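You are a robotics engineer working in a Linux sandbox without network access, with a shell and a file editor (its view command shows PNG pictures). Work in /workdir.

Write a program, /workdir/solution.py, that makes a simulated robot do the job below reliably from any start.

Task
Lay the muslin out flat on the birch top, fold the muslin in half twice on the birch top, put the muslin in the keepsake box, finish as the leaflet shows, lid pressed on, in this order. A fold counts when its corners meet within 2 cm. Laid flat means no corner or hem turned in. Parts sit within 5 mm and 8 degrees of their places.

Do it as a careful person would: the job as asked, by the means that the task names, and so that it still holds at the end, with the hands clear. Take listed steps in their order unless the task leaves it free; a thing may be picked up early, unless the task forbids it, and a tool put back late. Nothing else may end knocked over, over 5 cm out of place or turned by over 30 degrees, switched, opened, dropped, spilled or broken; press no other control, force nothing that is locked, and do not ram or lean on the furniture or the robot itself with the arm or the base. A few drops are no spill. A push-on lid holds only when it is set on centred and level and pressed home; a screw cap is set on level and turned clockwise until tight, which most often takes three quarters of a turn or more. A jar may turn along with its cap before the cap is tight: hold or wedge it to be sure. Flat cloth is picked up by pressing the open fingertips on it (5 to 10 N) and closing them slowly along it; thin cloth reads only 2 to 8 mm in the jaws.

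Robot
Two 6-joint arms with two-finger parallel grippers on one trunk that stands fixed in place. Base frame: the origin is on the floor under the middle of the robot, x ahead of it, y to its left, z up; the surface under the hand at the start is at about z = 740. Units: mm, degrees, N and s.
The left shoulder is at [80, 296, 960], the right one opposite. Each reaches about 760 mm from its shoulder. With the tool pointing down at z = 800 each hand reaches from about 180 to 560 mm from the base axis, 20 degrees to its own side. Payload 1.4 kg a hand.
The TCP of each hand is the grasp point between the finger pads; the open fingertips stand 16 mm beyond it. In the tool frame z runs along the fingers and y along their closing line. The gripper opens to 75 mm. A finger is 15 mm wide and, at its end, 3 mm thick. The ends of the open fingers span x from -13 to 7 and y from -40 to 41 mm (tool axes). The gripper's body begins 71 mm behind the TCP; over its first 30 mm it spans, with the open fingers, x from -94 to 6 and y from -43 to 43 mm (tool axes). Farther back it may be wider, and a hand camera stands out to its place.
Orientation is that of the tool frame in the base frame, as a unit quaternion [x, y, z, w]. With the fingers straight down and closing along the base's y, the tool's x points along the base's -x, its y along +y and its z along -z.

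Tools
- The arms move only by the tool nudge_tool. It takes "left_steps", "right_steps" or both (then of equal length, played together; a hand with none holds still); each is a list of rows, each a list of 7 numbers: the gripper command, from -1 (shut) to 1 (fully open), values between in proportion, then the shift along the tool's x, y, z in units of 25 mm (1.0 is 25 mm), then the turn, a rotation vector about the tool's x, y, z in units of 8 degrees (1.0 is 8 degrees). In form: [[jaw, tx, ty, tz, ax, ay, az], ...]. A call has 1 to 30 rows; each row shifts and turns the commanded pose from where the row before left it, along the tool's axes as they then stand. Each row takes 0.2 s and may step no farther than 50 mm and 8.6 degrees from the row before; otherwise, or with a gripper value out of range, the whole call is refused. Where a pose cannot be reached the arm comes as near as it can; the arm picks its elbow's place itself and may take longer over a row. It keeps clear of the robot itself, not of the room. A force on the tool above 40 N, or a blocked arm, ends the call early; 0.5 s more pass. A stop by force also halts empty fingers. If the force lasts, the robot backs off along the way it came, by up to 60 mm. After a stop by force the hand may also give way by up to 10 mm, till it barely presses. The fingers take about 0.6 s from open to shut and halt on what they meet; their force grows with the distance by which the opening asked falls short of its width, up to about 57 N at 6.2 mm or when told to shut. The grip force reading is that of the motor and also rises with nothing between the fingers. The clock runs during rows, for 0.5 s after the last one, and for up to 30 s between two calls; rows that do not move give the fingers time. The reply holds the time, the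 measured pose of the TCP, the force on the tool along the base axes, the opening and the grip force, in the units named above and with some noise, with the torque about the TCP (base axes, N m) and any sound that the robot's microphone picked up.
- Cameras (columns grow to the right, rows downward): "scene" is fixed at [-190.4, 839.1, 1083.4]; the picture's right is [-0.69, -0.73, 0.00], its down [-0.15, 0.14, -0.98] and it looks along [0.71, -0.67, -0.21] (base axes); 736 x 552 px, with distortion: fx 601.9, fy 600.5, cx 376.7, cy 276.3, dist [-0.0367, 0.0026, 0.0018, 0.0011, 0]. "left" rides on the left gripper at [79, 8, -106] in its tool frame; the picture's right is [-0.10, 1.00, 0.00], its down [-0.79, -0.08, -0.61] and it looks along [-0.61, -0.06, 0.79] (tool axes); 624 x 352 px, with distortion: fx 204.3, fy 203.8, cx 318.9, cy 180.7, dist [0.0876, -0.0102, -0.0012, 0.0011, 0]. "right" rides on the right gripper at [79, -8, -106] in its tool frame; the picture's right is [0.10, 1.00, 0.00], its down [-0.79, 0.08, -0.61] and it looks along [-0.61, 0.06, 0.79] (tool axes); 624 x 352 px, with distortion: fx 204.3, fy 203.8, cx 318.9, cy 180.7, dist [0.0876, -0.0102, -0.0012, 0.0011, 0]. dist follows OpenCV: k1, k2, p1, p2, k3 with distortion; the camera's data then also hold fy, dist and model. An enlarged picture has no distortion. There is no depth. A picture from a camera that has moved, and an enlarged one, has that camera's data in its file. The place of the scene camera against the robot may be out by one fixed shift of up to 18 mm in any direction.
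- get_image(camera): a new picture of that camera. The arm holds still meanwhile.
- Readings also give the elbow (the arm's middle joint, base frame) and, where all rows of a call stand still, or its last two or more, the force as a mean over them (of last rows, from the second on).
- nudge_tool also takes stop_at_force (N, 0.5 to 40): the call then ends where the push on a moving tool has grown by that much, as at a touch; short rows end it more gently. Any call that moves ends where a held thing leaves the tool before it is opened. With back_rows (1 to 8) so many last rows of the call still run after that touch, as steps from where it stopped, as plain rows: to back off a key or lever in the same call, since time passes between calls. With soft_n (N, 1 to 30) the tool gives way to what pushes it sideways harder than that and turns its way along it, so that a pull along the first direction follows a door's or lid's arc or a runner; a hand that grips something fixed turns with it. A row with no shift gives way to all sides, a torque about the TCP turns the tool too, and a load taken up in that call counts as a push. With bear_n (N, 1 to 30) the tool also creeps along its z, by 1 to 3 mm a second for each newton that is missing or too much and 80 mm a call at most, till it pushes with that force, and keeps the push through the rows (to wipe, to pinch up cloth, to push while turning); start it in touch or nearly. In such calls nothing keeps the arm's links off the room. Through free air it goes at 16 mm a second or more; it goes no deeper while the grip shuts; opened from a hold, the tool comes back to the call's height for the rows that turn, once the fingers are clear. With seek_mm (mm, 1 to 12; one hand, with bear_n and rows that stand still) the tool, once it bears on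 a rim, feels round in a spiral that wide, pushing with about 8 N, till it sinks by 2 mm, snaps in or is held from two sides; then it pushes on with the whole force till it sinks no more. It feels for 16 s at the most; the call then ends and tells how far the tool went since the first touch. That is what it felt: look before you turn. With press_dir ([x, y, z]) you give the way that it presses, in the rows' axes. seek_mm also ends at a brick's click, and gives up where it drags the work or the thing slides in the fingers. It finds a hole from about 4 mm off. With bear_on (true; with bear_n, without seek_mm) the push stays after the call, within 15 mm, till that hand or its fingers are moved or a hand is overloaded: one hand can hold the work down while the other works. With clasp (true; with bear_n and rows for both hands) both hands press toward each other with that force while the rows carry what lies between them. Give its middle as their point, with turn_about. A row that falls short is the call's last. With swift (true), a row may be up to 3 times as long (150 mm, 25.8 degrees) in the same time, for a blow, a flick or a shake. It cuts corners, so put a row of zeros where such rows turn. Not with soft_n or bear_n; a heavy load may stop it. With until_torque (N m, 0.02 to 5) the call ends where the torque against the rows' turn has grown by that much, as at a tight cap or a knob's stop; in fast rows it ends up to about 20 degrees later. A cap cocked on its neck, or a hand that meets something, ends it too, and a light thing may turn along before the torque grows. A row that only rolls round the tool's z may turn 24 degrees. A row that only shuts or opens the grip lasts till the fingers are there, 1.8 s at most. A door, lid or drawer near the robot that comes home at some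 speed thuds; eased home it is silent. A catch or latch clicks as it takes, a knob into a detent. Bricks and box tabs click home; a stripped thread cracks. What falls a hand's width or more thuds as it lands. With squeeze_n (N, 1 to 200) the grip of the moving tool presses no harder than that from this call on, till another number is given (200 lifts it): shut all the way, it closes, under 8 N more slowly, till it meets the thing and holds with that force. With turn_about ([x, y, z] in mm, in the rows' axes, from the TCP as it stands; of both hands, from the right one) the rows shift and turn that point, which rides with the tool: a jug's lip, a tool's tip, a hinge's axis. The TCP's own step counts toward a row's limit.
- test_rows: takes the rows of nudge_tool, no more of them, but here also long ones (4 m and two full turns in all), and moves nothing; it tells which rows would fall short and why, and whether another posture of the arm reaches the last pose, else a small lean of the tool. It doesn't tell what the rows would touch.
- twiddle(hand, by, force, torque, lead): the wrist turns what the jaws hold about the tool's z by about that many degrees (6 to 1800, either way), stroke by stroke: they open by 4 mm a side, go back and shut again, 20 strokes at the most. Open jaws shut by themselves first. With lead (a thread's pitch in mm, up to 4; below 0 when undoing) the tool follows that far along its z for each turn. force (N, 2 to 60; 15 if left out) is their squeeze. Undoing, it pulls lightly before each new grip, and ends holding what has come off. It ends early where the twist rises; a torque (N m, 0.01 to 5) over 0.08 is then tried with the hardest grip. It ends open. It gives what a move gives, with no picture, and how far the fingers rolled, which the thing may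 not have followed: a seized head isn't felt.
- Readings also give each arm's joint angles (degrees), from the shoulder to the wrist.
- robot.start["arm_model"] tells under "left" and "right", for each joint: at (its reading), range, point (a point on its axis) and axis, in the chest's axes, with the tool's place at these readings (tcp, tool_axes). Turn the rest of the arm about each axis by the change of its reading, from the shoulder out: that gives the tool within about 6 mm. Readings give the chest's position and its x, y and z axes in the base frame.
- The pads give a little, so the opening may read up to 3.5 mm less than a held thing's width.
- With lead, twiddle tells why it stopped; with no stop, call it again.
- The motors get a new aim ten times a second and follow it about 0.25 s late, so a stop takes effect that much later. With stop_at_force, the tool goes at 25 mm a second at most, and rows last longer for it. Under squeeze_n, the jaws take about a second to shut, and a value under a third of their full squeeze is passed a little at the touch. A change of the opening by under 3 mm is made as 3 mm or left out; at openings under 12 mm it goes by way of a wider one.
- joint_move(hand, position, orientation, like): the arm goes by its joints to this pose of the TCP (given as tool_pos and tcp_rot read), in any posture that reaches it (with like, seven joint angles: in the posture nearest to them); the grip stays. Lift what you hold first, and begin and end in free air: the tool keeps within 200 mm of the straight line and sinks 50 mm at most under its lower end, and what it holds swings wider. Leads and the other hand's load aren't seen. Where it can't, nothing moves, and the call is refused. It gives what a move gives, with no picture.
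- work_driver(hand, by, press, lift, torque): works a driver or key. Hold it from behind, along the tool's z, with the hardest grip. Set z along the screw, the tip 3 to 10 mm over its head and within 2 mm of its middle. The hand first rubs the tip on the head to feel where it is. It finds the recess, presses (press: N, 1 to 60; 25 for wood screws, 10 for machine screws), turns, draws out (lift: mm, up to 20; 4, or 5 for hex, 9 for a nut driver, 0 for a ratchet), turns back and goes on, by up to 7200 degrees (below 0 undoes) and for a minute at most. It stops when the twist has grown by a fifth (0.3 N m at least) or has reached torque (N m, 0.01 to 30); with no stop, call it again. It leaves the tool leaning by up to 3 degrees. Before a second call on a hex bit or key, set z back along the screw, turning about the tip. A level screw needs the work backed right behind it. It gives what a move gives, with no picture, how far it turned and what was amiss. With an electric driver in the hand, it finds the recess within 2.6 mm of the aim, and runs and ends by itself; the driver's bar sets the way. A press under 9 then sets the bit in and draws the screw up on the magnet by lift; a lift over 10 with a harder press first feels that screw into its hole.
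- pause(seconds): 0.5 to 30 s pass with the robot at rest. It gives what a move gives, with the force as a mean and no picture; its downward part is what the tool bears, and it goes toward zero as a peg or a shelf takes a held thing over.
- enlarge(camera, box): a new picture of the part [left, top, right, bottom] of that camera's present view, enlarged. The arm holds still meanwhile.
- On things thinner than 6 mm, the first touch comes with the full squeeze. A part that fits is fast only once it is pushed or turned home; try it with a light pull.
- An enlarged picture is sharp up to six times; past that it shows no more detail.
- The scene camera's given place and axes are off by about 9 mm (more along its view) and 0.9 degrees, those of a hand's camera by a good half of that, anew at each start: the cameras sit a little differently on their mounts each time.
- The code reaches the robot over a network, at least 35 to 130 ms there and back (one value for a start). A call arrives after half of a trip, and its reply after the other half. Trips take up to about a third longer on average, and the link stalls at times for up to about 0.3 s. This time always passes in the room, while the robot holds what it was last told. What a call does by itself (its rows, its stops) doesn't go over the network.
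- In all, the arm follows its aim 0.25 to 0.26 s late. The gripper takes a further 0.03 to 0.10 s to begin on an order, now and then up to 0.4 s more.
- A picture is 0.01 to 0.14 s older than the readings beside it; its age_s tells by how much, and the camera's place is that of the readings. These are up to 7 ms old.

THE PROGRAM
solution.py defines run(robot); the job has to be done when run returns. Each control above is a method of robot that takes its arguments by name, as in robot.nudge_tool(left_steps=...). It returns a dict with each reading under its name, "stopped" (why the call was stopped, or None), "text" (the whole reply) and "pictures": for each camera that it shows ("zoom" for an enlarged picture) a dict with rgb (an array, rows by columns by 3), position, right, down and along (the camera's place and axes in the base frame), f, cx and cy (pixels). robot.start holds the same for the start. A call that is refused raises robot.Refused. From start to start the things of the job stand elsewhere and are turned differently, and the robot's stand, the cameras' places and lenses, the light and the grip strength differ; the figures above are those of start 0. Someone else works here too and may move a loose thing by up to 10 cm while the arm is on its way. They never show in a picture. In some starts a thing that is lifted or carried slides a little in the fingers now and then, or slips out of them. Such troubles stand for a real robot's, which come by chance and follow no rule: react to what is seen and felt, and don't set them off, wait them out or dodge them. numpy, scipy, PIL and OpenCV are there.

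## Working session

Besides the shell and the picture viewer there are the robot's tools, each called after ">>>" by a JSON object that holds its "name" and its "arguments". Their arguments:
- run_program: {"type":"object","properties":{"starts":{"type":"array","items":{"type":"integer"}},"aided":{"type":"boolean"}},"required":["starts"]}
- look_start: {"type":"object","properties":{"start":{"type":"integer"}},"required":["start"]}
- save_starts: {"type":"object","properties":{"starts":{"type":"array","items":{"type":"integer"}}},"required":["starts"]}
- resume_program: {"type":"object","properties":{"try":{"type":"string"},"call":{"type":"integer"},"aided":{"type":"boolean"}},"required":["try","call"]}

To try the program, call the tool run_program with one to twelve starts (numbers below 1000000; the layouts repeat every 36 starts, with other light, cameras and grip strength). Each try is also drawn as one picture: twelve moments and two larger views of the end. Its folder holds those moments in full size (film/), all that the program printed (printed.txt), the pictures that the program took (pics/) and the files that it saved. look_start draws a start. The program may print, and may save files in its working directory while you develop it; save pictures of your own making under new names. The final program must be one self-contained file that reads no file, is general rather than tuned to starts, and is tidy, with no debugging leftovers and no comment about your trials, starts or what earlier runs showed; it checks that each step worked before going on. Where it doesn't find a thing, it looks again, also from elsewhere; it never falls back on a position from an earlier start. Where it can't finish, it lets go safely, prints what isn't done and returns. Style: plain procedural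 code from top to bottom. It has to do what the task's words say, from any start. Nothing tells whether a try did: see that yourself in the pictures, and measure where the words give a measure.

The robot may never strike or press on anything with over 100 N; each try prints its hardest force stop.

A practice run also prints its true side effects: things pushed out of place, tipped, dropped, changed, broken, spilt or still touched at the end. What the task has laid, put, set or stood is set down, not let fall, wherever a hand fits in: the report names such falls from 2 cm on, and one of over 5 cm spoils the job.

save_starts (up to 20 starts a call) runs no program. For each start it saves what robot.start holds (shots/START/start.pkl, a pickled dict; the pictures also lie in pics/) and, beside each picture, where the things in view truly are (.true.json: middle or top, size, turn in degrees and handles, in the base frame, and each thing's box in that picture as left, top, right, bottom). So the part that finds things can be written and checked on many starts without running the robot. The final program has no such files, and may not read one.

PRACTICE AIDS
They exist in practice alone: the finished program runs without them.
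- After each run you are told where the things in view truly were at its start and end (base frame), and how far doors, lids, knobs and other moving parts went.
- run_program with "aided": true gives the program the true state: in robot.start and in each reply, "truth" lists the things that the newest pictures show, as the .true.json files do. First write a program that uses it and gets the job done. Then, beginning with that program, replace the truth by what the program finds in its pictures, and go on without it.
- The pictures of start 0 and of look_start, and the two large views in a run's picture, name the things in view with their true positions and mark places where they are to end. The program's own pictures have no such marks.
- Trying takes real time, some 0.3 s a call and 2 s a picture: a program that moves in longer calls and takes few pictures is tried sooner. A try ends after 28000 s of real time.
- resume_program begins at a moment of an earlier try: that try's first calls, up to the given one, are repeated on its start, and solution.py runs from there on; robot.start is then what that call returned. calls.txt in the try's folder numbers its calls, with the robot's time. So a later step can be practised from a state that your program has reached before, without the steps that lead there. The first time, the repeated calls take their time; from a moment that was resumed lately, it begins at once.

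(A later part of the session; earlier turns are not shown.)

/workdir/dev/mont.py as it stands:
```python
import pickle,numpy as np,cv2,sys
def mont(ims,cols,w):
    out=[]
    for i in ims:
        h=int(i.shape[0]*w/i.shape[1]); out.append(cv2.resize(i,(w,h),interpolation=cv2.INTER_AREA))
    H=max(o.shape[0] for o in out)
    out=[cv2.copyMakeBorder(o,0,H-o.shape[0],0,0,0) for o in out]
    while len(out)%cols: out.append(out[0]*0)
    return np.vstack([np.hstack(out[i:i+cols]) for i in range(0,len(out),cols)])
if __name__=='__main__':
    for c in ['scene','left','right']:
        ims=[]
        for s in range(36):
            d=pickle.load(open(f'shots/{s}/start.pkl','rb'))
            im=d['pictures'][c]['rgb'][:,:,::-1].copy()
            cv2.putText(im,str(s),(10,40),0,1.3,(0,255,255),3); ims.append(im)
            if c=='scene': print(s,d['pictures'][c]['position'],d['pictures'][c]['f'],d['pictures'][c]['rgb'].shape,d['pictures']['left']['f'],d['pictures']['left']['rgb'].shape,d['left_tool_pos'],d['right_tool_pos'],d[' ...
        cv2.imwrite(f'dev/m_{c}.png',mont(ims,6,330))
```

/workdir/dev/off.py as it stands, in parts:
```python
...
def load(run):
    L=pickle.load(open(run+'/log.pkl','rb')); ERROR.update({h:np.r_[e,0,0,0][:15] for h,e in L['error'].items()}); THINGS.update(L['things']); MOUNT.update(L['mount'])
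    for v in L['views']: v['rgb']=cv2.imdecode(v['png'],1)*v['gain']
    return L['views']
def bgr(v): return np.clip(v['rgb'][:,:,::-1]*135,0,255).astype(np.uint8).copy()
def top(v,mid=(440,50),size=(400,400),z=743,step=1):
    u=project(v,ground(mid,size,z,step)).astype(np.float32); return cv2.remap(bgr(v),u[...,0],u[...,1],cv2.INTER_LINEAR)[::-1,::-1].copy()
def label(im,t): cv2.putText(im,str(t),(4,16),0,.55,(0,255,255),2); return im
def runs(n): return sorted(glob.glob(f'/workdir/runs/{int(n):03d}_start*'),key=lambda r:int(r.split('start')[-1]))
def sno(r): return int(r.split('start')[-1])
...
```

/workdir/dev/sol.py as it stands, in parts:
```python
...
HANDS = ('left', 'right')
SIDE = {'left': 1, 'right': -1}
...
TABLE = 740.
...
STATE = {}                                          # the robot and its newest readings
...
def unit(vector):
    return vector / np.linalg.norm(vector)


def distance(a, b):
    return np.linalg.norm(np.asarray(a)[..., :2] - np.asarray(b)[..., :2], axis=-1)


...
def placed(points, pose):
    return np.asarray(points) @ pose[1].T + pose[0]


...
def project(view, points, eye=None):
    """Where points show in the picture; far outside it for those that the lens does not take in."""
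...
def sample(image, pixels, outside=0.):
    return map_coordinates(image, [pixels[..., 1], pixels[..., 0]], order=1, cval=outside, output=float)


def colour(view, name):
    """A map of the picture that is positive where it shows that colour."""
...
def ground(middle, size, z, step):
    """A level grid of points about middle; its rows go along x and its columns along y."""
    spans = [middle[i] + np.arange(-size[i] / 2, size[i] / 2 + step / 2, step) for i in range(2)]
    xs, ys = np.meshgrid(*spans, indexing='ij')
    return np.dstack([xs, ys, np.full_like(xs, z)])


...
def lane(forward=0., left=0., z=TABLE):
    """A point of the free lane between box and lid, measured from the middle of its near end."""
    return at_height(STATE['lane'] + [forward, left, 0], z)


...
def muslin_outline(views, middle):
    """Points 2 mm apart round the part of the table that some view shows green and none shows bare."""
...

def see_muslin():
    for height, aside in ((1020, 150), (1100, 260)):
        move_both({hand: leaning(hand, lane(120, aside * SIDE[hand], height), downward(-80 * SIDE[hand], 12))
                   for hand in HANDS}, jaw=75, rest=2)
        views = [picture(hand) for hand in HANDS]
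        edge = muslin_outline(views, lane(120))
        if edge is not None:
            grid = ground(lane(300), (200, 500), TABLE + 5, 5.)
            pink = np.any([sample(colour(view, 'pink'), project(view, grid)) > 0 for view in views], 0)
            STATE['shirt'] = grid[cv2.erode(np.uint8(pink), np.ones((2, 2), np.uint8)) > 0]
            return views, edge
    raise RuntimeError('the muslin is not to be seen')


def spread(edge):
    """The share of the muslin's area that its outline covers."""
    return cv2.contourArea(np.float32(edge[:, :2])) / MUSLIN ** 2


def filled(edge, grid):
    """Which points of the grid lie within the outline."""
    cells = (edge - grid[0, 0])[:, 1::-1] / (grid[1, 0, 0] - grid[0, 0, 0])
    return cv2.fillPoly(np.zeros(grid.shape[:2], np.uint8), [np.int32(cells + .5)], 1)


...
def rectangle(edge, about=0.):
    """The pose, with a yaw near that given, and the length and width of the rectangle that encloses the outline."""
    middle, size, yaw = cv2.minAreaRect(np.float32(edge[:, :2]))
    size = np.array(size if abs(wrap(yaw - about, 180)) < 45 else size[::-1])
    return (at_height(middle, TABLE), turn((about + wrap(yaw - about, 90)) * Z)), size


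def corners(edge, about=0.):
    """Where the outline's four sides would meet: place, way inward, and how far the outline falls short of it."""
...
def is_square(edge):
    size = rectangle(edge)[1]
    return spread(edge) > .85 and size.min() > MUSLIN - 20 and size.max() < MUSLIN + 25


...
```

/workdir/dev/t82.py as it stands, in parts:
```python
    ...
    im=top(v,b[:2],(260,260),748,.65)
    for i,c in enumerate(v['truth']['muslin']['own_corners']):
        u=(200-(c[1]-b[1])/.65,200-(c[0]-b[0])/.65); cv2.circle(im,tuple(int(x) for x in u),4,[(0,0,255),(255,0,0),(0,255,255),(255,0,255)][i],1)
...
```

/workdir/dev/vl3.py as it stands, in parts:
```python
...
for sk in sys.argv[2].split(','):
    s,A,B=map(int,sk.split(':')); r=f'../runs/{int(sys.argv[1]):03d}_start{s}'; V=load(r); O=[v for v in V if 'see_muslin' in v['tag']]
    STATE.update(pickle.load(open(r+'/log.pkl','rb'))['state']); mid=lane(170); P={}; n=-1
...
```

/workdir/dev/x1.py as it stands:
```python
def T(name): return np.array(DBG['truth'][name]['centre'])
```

View /workdir/dev/a.png

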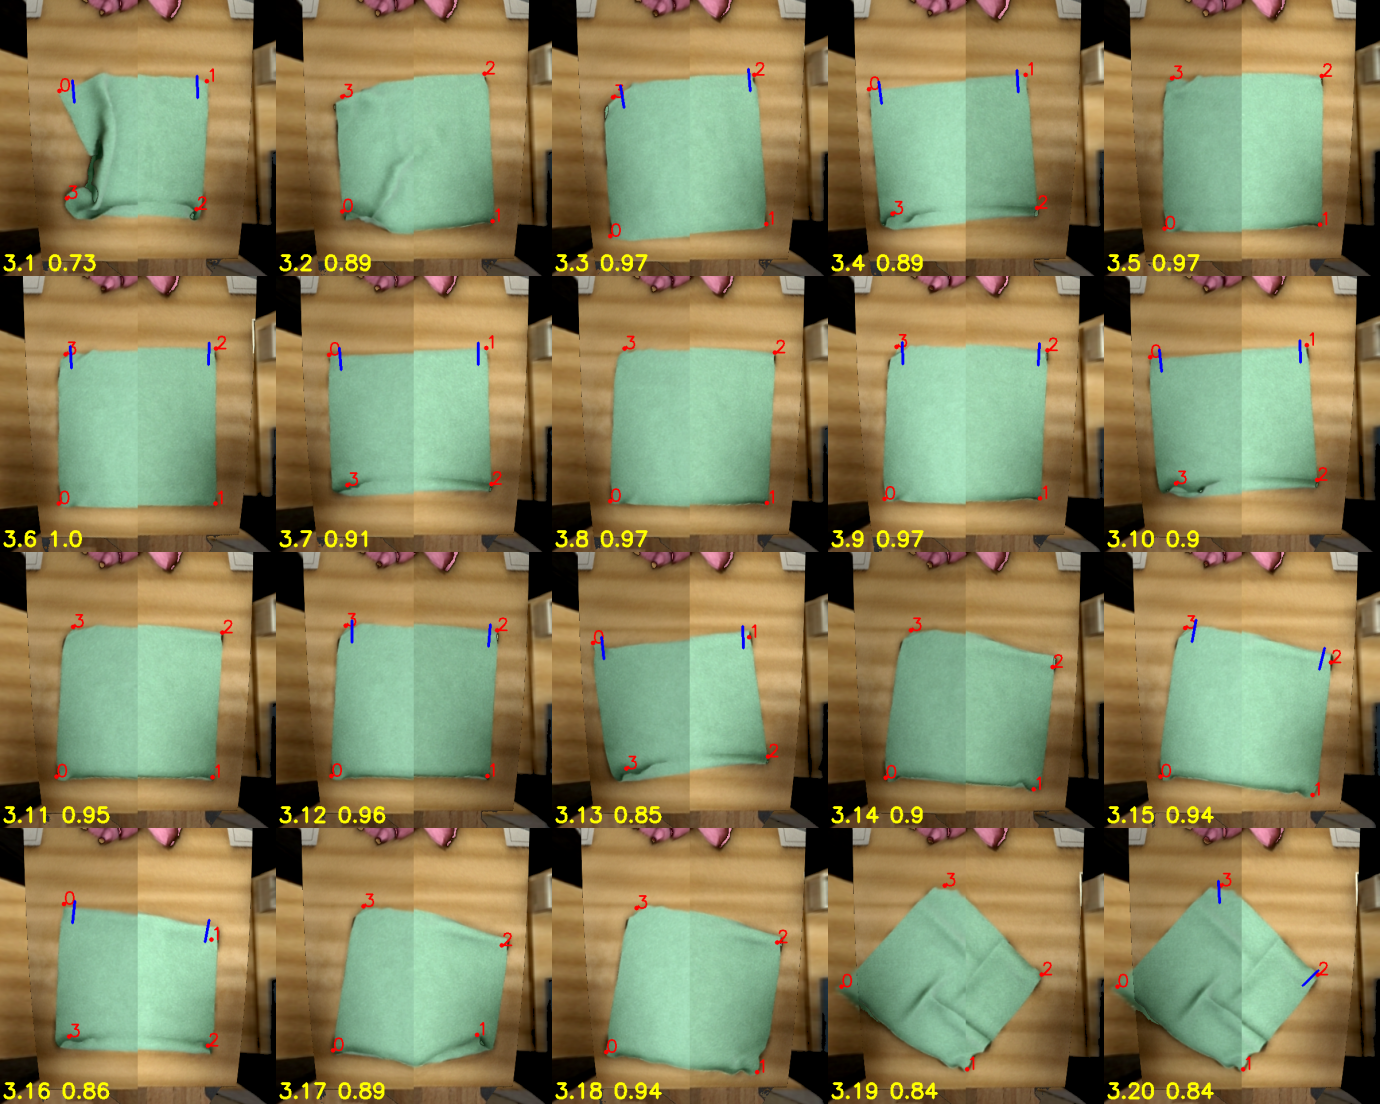

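```bash
cd /workdir/dev && grep -E " look (4|7|10|13|16) |area" ../runs/126_start3/out.txt | cut -c1-130 | head -30; cat > t83.py <<'EOF'
from off import *
ims=[]
for sk in sys.argv[2].split(','):
    s,k=map(int,sk.split(':')); r=f'../runs/{int(sys.argv[1]):03d}_start{s}'; V=load(r); O=[v for v in V if 'see_muslin' in v['tag']]
    for v in O[2*k:2*k+2]:
        im=bgr(v); C=np.array(v['truth']['muslin']['own_corners'],float); u=project(v,C); lo=np.maximum(u.min(0)-25,0).astype(int); hi=(u.max(0)+25).astype(int)
        im=cv2.resize(im[lo[1]:hi[1],lo[0]:hi[0]],None,fx=2,fy=2,interpolation=cv2.INTER_CUBIC)
        for j,p in enumerate((u-lo)*2): cv2.circle(im,tuple(int(x) for x in p),3,(0,0,255),1); cv2.putText(im,f'{j}',(int(p[0])+8,int(p[1])),0,.5,(0,0,255),1)
        pad=np.zeros((420,520,3),np.uint8); pad[:im.shape[0],:im.shape[1]]=im[:420,:520]; ims.append(label(pad,sk))
while len(ims)%3: ims.append(0*ims[0])
cv2.imwrite('a.png',np.vstack([np.hstack(ims[r:r+3]) for r in range(0,len(ims),3)]))
EOF
python3 t83.py 126 3:6,3:7,3:10
```

```text
[110 t130]    area 0.18 size [140.3 154.1] tips [([414, -7], 2.5), ([478, -29], 4.1), ([556, -3], 1.6), ([519, 107], 3.3), ([474, 
[138 t171]    area 0.73 size [253.4 255.2] tips [([295, -11], 1.8), ([530, -28], 1.3), ([516, 224], 0.1), ([338, 215], 3.0), ([302
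[161 t214]    area 0.91 size [267.2 268.7] gaps [18.  7. 18. 11.] off
[238 t295]    area 0.97 size [274.3 274. ] gaps [ 8.  7. 29.  8.] off
[260 t331] look 4 muslin (522,259,8) (547,-14,1) (315,-34,6) (305,218,15) 0.89 756.0 {}
[260 t331]    area 0.91 size [248.9 275.2] tips [([304, -33], 1.0), ([542, -10], 1.1), ([520, 257], 0.3), ([285, 236], 2.5)]
[283 t372]    area 0.99 size [271.4 278.3] gaps [ 3.  7. 12.  9.] off
[336 t422]    area 1.00 size [274.2 276.2] gaps [ 4.  4. 14.  5.] off
[359 t455] look 7 muslin (540,238,9) (552,-36,1) (315,-45,5) (313,206,24) 0.91 764.0 {}
[359 t455]    area 0.91 size [250.3 278.6] tips [([304, -42], 1.1), ([547, -34], 0.4), ([540, 235], 0.3), ([305, 232], 1.9)]
[382 t501]    area 1.00 size [275.6 277.6] gaps [ 7.  5. 11.  7.] off
[421 t540]    area 0.99 size [274.6 277.8] gaps [ 6.  5. 17.  7.] off
[444 t578] look 10 muslin (536,250,10) (557,-23,2) (322,-41,3) (316,205,25) 0.9 766.0 {}
[444 t578]    area 0.91 size [247.7 279.1] tips [([311, -39], 1.1), ([553, -20], 0.3), ([536, 247], 0.3), ([306, 234], 2.3)]
[467 t614]    area 0.97 size [269.9 279.4] gaps [ 1.  2. 17.  7.] off
[492 t638]    area 0.97 size [270.5 278.7] gaps [ 1.  2. 18.  6.] off
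[515 t675] look 13 muslin (519,259,6) (529,-13,1) (321,-46,4) (300,201,21) 0.85 765.0 {}
[515 t675]    area 0.86 size [241.2 283.1] tips [([310, -42], 1.1), ([536, -13], 0.0), ([517, 256], 0.4), ([283, 221], 2.4)]
[539 t713]    area 0.93 size [267.3 276.5] gaps [ 3.  7. 25.  2.] off
[583 t760]    area 0.96 size [273.4 277.3] gaps [ 2.  5. 22.  1.] off
[606 t797] look 16 muslin (545,219,1) (483,-38,1) (298,-32,2) (314,210,16) 0.86 756.0 {}
[606 t797]    area 0.87 size [245.4 276.1] tips [([287, -36], 1.3), ([503, -46], 0.3), ([538, 219], 0.4), ([300, 231], 1.8)]
[630 t836]    area 0.91 size [267.9 277.4] gaps [ 8. 18. 22.  7.] off
[695 t907]    area 0.97 size [273.7 277.8] gaps [ 5. 13. 24.  8.] off
[722 t941]    area 0.86 size [269.8 261.8] gaps [ 4.  9. 23.  9.] off
[725 t942]    area 0.86 size [269.9 262.2] gaps [ 3. 10. 23.  9.] off
[748 t980]    area 0.80 size [233.6 278.5] tips [([293, -33], 1.2), ([515, -1], 0.8), ([490, 259], 0.4), ([299, 242], 2.2)]
```

View /workdir/dev/a.png

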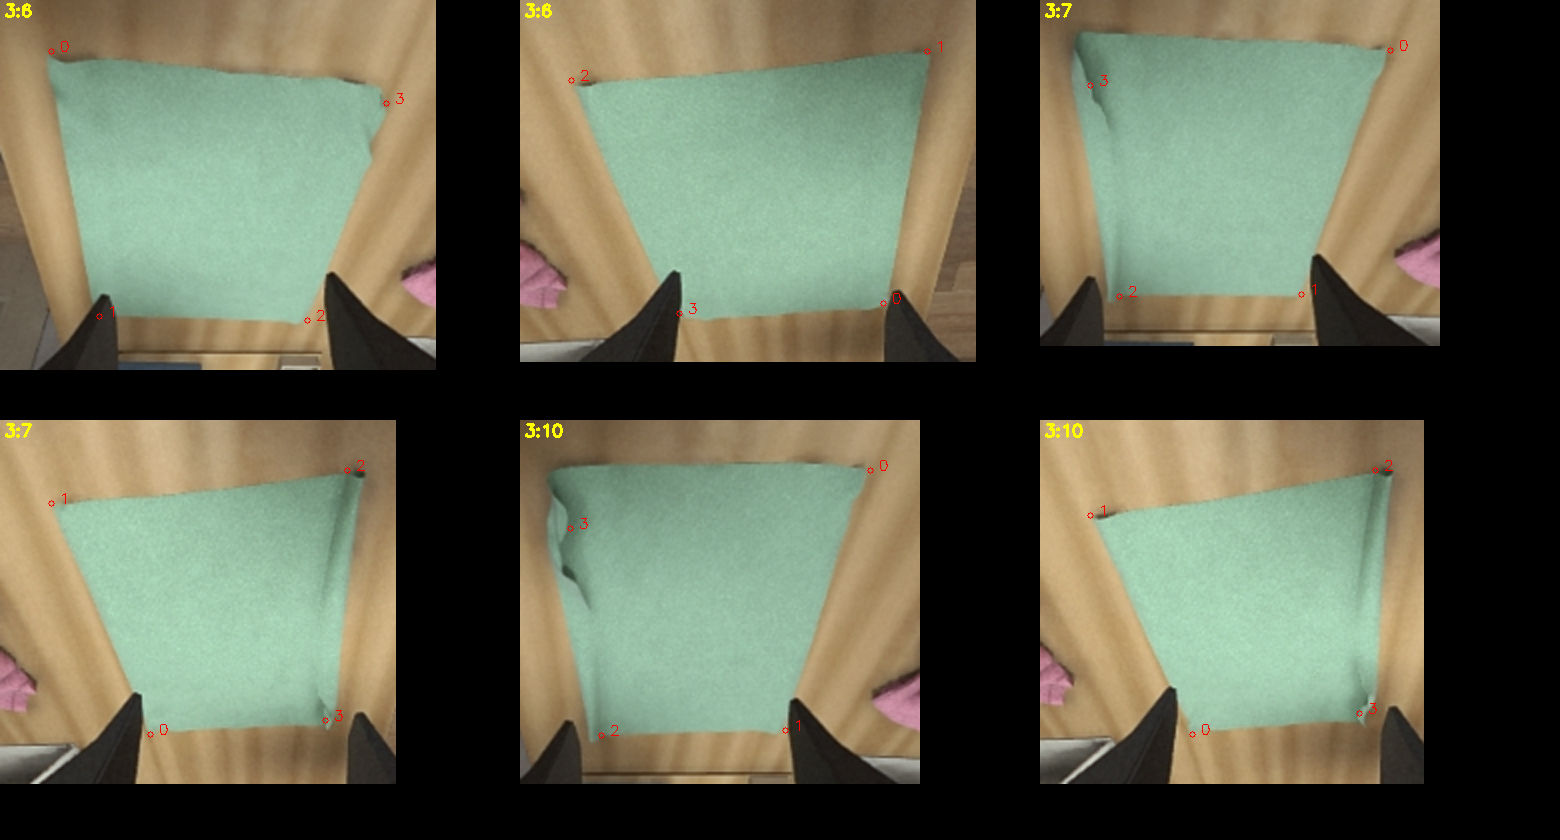

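```bash
cd /workdir/dev && python3 vl3.py 126 33:0:30 6
```

```text
(no output)
```

View /workdir/dev/a.png

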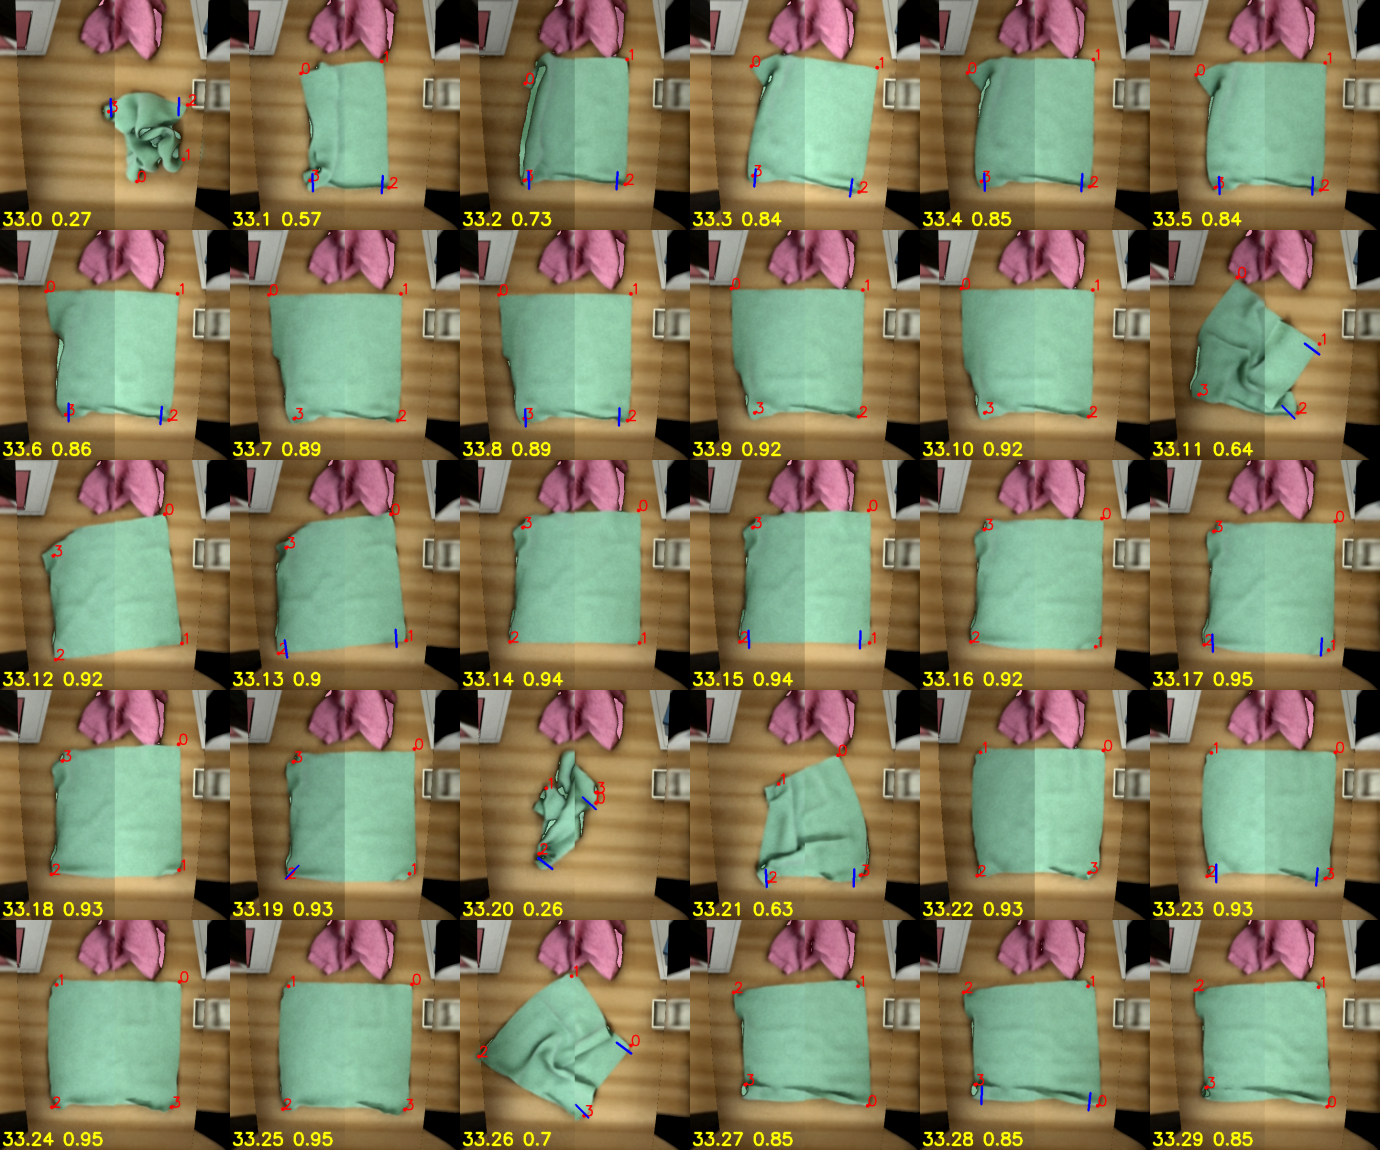

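```bash
cd /workdir/dev && grep -h "force on the tool" ../runs/126_start33/out.txt | cut -c150-520; cat > t84.py <<'EOF'
from off import *
rows=[]; ims=[]
for n in (124,125,126):
  for r in runs(n):
    V=load(r); O=[v for v in V if 'see_muslin' in v['tag']]
    STATE.update(pickle.load(open(r+'/log.pkl','rb'))['state'])
    for k in range(len(O)//2):
        views=O[2*k:2*k+2]; m=views[1]['truth']['muslin']; C=np.array(m['own_corners'],float)
        e=muslin_outline(views,lane(120))
        if e is None or spread(e)<.85 or not is_square(e): continue
        F=corners(e)
        for (end,h),(p,inw,gap) in F.items():
            if gap<7.5: continue
            i=np.argmin(distance(C,p)); d=C[i]-p
            grid=ground(p+18*inw,(90,90),TABLE+3,.75); inner=cv2.distanceTransform(filled(e,grid),cv2.DIST_L2,5)*.75
            near=distance(grid,p)<gap+32
            L=[np.log(sample(v['rgb'][...,1],project(v,grid))+.05) for v in views]
            G=[(sample(colour(v,'green'),project(v,grid))>0) for v in views]
            out=[x&(filled(e,grid)==0)&near for x in G]
            ims.append((float(gap),end,float(d[2]),float(d@inw),[np.clip(top(v,p+18*inw,(90,90),743,.75).astype(float)*1.3-50,0,255).astype(np.uint8) for v in views],f'{n}.{sno(r)}.{k}',h))
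            rows.append(dict(tag=f'{n}.{sno(r)}.{k}',end=end,h=h,gap=gap,z=d[2],inn=d@inw,L=L,G=G,inner=inner,near=near))
pickle.dump((rows,ims),open('t84.pkl','wb')); print(len(rows))
EOF
time python3 t84.py
```

```text
 commanded pose is now the measured one'] ['g', 'pinch', 'close_on_cloth', 'send', 'send'] ('left', array([-47.9,  26.7, 142.1, -20.5,  -4.3,   0.4]), array([ 48. ,  21.9,   0. , 143. , -17. ,  92.7,  -0.7])) ('right', array([  36.6,   60.9,   66.9,   57.6,  -27.7, -110.7]), array([  36.7,   59.5,    0. ,   65.5,   59.9,   61.2, -110.2]))
 commanded pose is now the measured one'] ['g', 'pinch', 'close_on_cloth', 'send', 'send'] ('left', array([-27.4,  18.3, 155.2, -19.7,   2.5,  10.7]), array([ 27. ,  15.7,   0. , 155.2, -23.9,  86.7, -11.4])) ('right', array([ 46.3,  73.2,  41. ,  64.8, -16.8, -92.8]), array([ 45.8,  71.9,   0. ,  39.6,  64.5,  73.2, -93. ]))
295
real	0m58.622s
user	0m48.251s
sys	0m3.119s
```

```bash
cd /workdir/dev && cat > t85.py <<'EOF'
from off import *
rows,ims=pickle.load(open('t84.pkl','rb'))
sel=[(i,r) for i,r in enumerate(ims) if r[1]==int(sys.argv[1]) and r[0]>10]
seen={}; out=[]
for i,r in sel:
    key=(r[5].rsplit('.',1)[0],r[6]); seen[key]=seen.get(key,0)+1
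    if seen[key]<=3: out.append((i,r))
out.sort(key=lambda x:x[1][2]); T=[]
for i,r in out[:72]:
    im=np.hstack(r[4]).copy(); cv2.putText(im,f'{r[5]} g{r[0]:.0f} z{r[2]:.0f} in{r[3]:.0f}',(2,12),0,.45,(0,255,255),1); T.append(im)
while len(T)%6: T.append(0*T[0])
print(len(out)); cv2.imwrite('a.png',np.vstack([np.hstack(T[r:r+6]) for r in range(0,len(T),6)]))
EOF
python3 t85.py 1
```

```text
59
```

View /workdir/dev/a.png

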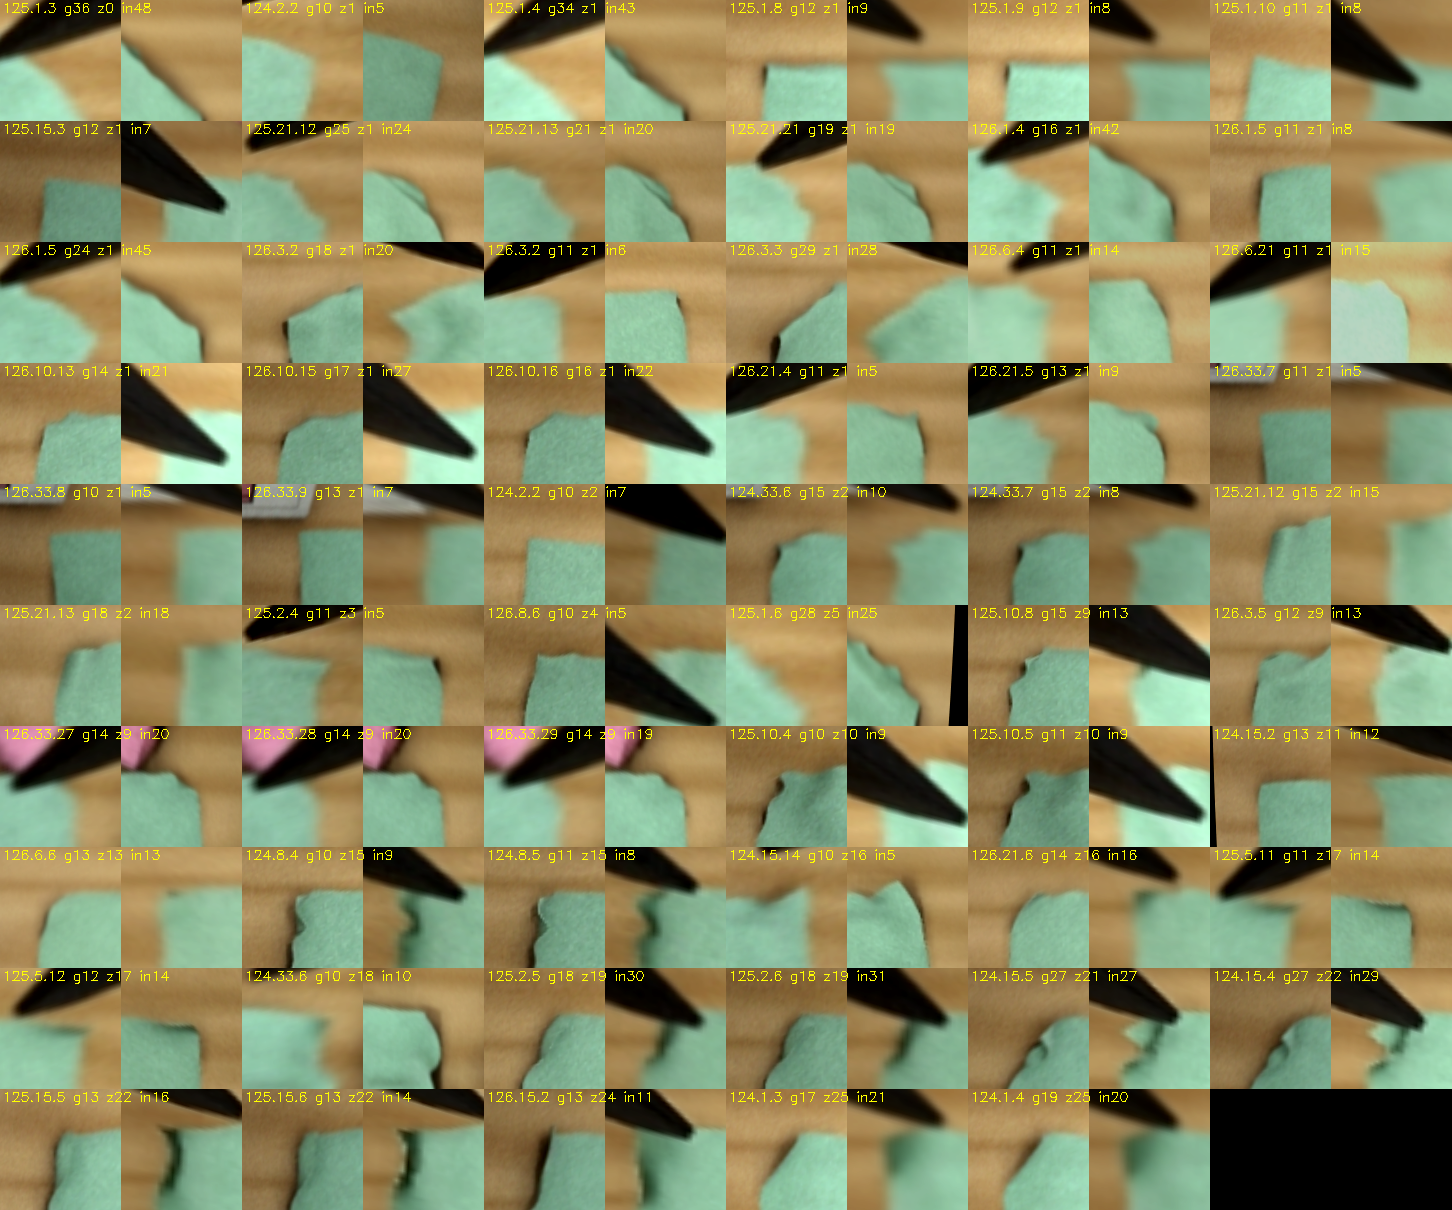

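```bash
cd /workdir && ls runs/126_start2 runs/126_start2/film; ls runs/126_start2/pics | wc -l; ls runs/126_start2/pics | sed -n '1,8p;400,404p'; cat runs/126_start2/pics/$(ls runs/126_start2/pics | grep json | sed -n 100p) | head -c 600; ls -d runs/00* | head -20; du -sh runs; df -h /workdir | tail -1
```

```text
runs/126_start2:
calls.txt
film
film.png
log.pkl
out.txt
pics
printed.txt
solution.py

runs/126_start2/film:
00_0s.png
01_34s.png
02_71s.png
03_105s.png
04_152s.png
05_224s.png
06_308s.png
07_425s.png
08_584s.png
09_683s.png
10_802s.png
11_901s.png
288
000_left.json
000_left.png
000_right.json
000_right.png
000_scene.json
000_scene.png
005_left.json
005_left.png
{"position": [366.0, 368.8, 1013.2], "right": [0.5217, 0.853, -0.0134], "down": [0.6859, -0.4101, 0.6012], "along": [0.5073, -0.3228, -0.799], "f": 204.3, "cx": 318.9, "cy": 180.7, "fy": 203.8, "dist": [0.0876, -0.0102, -0.0012, 0.0011, 0], "model": "radial", "age_s": 0.04}runs/002_start1
runs/004_start17
runs/004_start19
runs/004_start31
runs/004_start8
runs/005_start0
runs/006_start0
runs/006_start22
runs/006_start26
runs/006_start29
runs/007_start0
runs/007_start29
runs/008_start0
runs/008_start22
runs/008_start29
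runs/009_start0
runs/009_start22
runs/009_start26
runs/009_start29
12G	runs
/dev/vda        252G   14G   68G  17% /
```

```bash
cd /workdir/dev && cat > t86.py <<'EOF'
from off import *
def corners2(edge, about=0., lo=28, hi=95):
    pose, size = rectangle(edge, about)
    local, found = ((edge - pose[0]) @ pose[1])[:, :2], {}
    for end in (-1, 1):
        for hand in HANDS:
            depth = size / 2 - local * [end, SIDE[hand]]
            sides = []
            for axis in (0, 1):
                points = local[(depth[:, axis] < 60) & (depth[:, 1 - axis] > lo) & (depth[:, 1 - axis] < hi)& (depth[:, axis]<depth[:,1-axis]+10)]
                line = cv2.fitLine(np.float32(points), cv2.DIST_L1, 0, .01, .01).ravel()
                sides.append(np.cross([*line[2:], 1], [*(line[2:] + line[:2]), 1]))
            meeting = np.cross(*sides)
            point, inward = placed([*meeting[:2] / meeting[2], 0], pose), -unit(pose[1] @ [end, SIDE[hand], 0])
            found[end, hand] = point, inward, np.min((edge - point) @ inward)
    return found
if __name__=='__main__':
  rows=[]
  for n in (124,125,126):
    for r in runs(n):
      V=load(r); O=[v for v in V if 'see_muslin' in v['tag']]
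      STATE.update(pickle.load(open(r+'/log.pkl','rb'))['state'])
      for k in range(len(O)//2):
        views=O[2*k:2*k+2]; m=views[1]['truth']['muslin']; C=np.array(m['own_corners'],float)
        if m['lies_open']<.78: continue
        e=muslin_outline(views,lane(120))
        if e is None: continue
        rows.append(dict(tag=f'{n}.{sno(r)}.{k}',e=e,C=C,open=m['lies_open'],top=m['top_z'],views=[{k:w for k,w in v.items() if k not in('truth','things','rgb')} for v in views],lane=STATE['lane']))
  pickle.dump(rows,open('t86.pkl','wb')); print(len(rows))
EOF
time python3 t86.py; cat > t87.py <<'EOF'
from t86 import *
rows=pickle.load(open('t86.pkl','rb')); out=[]
for r in rows:
    e=r['e']
    if not is_square(e): continue
    for v in r['views']: v['rgb']=cv2.imdecode(v['png'],1)*v['gain']
    F=corners(e); G=corners2(e)
    for key in F:
        p,inw,gap=F[key]; q,_,g2=G[key]; C=r['C']; i=np.argmin(distance(C,p))
        grid=ground(p+10*inw,(80,80),TABLE+2,1.); near=distance(grid,p+max(g2,0)*inw)<28; ins=filled(e,grid)
        far=cv2.distanceTransform(1-ins,cv2.DIST_L2,5)>3
        ex=[int(np.sum(near&far&(sample(colour(v,'green'),project(v,grid))>0))) for v in r['views']]
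        out.append((r['tag'],key[0],gap,g2,(C[i]-p)@inw,(C[i]-q)@inw,C[i][2]-740,max(ex)))
    for v in r['views']: del v['rgb']
pickle.dump(out,open('t87.pkl','wb'))
A=np.array([o[1:] for o in out],float)
for end in (-1,1):
    B=A[A[:,0]==end]; print('end',end,len(B))
    flat=(B[:,5]<=3)&(B[:,4]<7)
    print(' flat corners: gap pct',np.percentile(B[flat,1],[50,75,90,97]),'local',np.percentile(B[flat,2],[50,75,90,97]),'excess',np.percentile(B[flat,6],[50,75,90,97]),flat.sum())
    for name,m in (('under',(B[:,5]<=3)&(B[:,4]>=12)),('z4-8',(B[:,5]>3)&(B[:,5]<=8)),('z9-12',(B[:,5]>8)&(B[:,5]<=12)),('z13+',(B[:,5]>12))):
        print(' ',name,m.sum(),'gap',np.percentile(B[m,1],[5,25,50,75,95]),'local',np.percentile(B[m,2],[5,25,50,75,95]),'in',np.percentile(B[m,4],[5,25,50,75,95]),'excess',np.percentile(B[m,6],[5,25,50,75,95]))
EOF
time python3 t87.py
```

```text
287
end -1 478
 flat corners: gap pct [ 3.6  6.3  9.6 16.6] local [2.7 4.9 6.1 7.4] excess [ 138.   307.   856.2 1354.6] 159
  under 23 gap [ 0.1  9.3 15.2 18.7 20.3] local [-7.5  5.8 11.2 13.3 14.8] in [13.  14.8 17.8 23.4 34.3] excess [   0.    27.5  171.   490.5 1037.5]
  z4-8 84 gap [-4.1  1.3  3.3  6.2 10.8] local [-5.4 -0.3  1.8  3.6  9.6] in [-3.4 -0.5  2.   9.1 19.9] excess [   1.    54.5  205.5  636.5 1246.1]
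  z9-12 86 gap [-2.8  2.8  5.4  8.2 12.7] local [-5.1  1.5  4.5  6.2  8.8] in [-5.6 -0.3  3.9  6.8 17.8] excess [   0.    82.5  284.5  459.2 1633.2]
  z13+ 110 gap [ 0.5  3.4  5.7  8.7 16.5] local [-1.8  1.1  2.8  5.6 16.1] in [-2.7  0.5  3.6  8.9 26.7] excess [   0.    35.5  170.5  386.5 1402.2]
end 1 478
 flat corners: gap pct [ 5.2  7.5 11.  14.8] local [3.6 5.4 6.7 8.1] excess [ 127.   591.8 1411.7 1673.5] 198
  under 35 gap [ 5.3 13.3 15.5 23.  25.7] local [-0.5  3.1 12.2 16.3 18.9] in [14.2 19.  25.  27.9 30.9] excess [   0.     4.   261.   570.5 1537. ]
  z4-8 107 gap [-1.3  1.   2.7  4.9 10.1] local [-4.1 -0.2  1.6  3.4  6.5] in [-6.2 -3.  -0.4  1.3 10.1] excess [   0.     4.5  114.   579.5 1606.1]
  z9-12 73 gap [ 0.1  2.1  5.1 12.6 18.5] local [-2.5  0.4  3.3  8.8 14.6] in [-3.9 -1.3  2.   7.9 19.3] excess [   0.   23.  305.  974. 1770.]
  z13+ 53 gap [ 0.3  4.9  8.9 16.4 18.6] local [-0.8  1.9  6.4 10.  16.1] in [-2.4  2.1  7.9 12.7 19.1] excess [   0.   125.   507.  1119.  1678.4]
real	0m43.595s
user	0m35.755s
sys	0m4.154s

real	0m10.408s
user	0m6.108s
sys	0m1.528s
```

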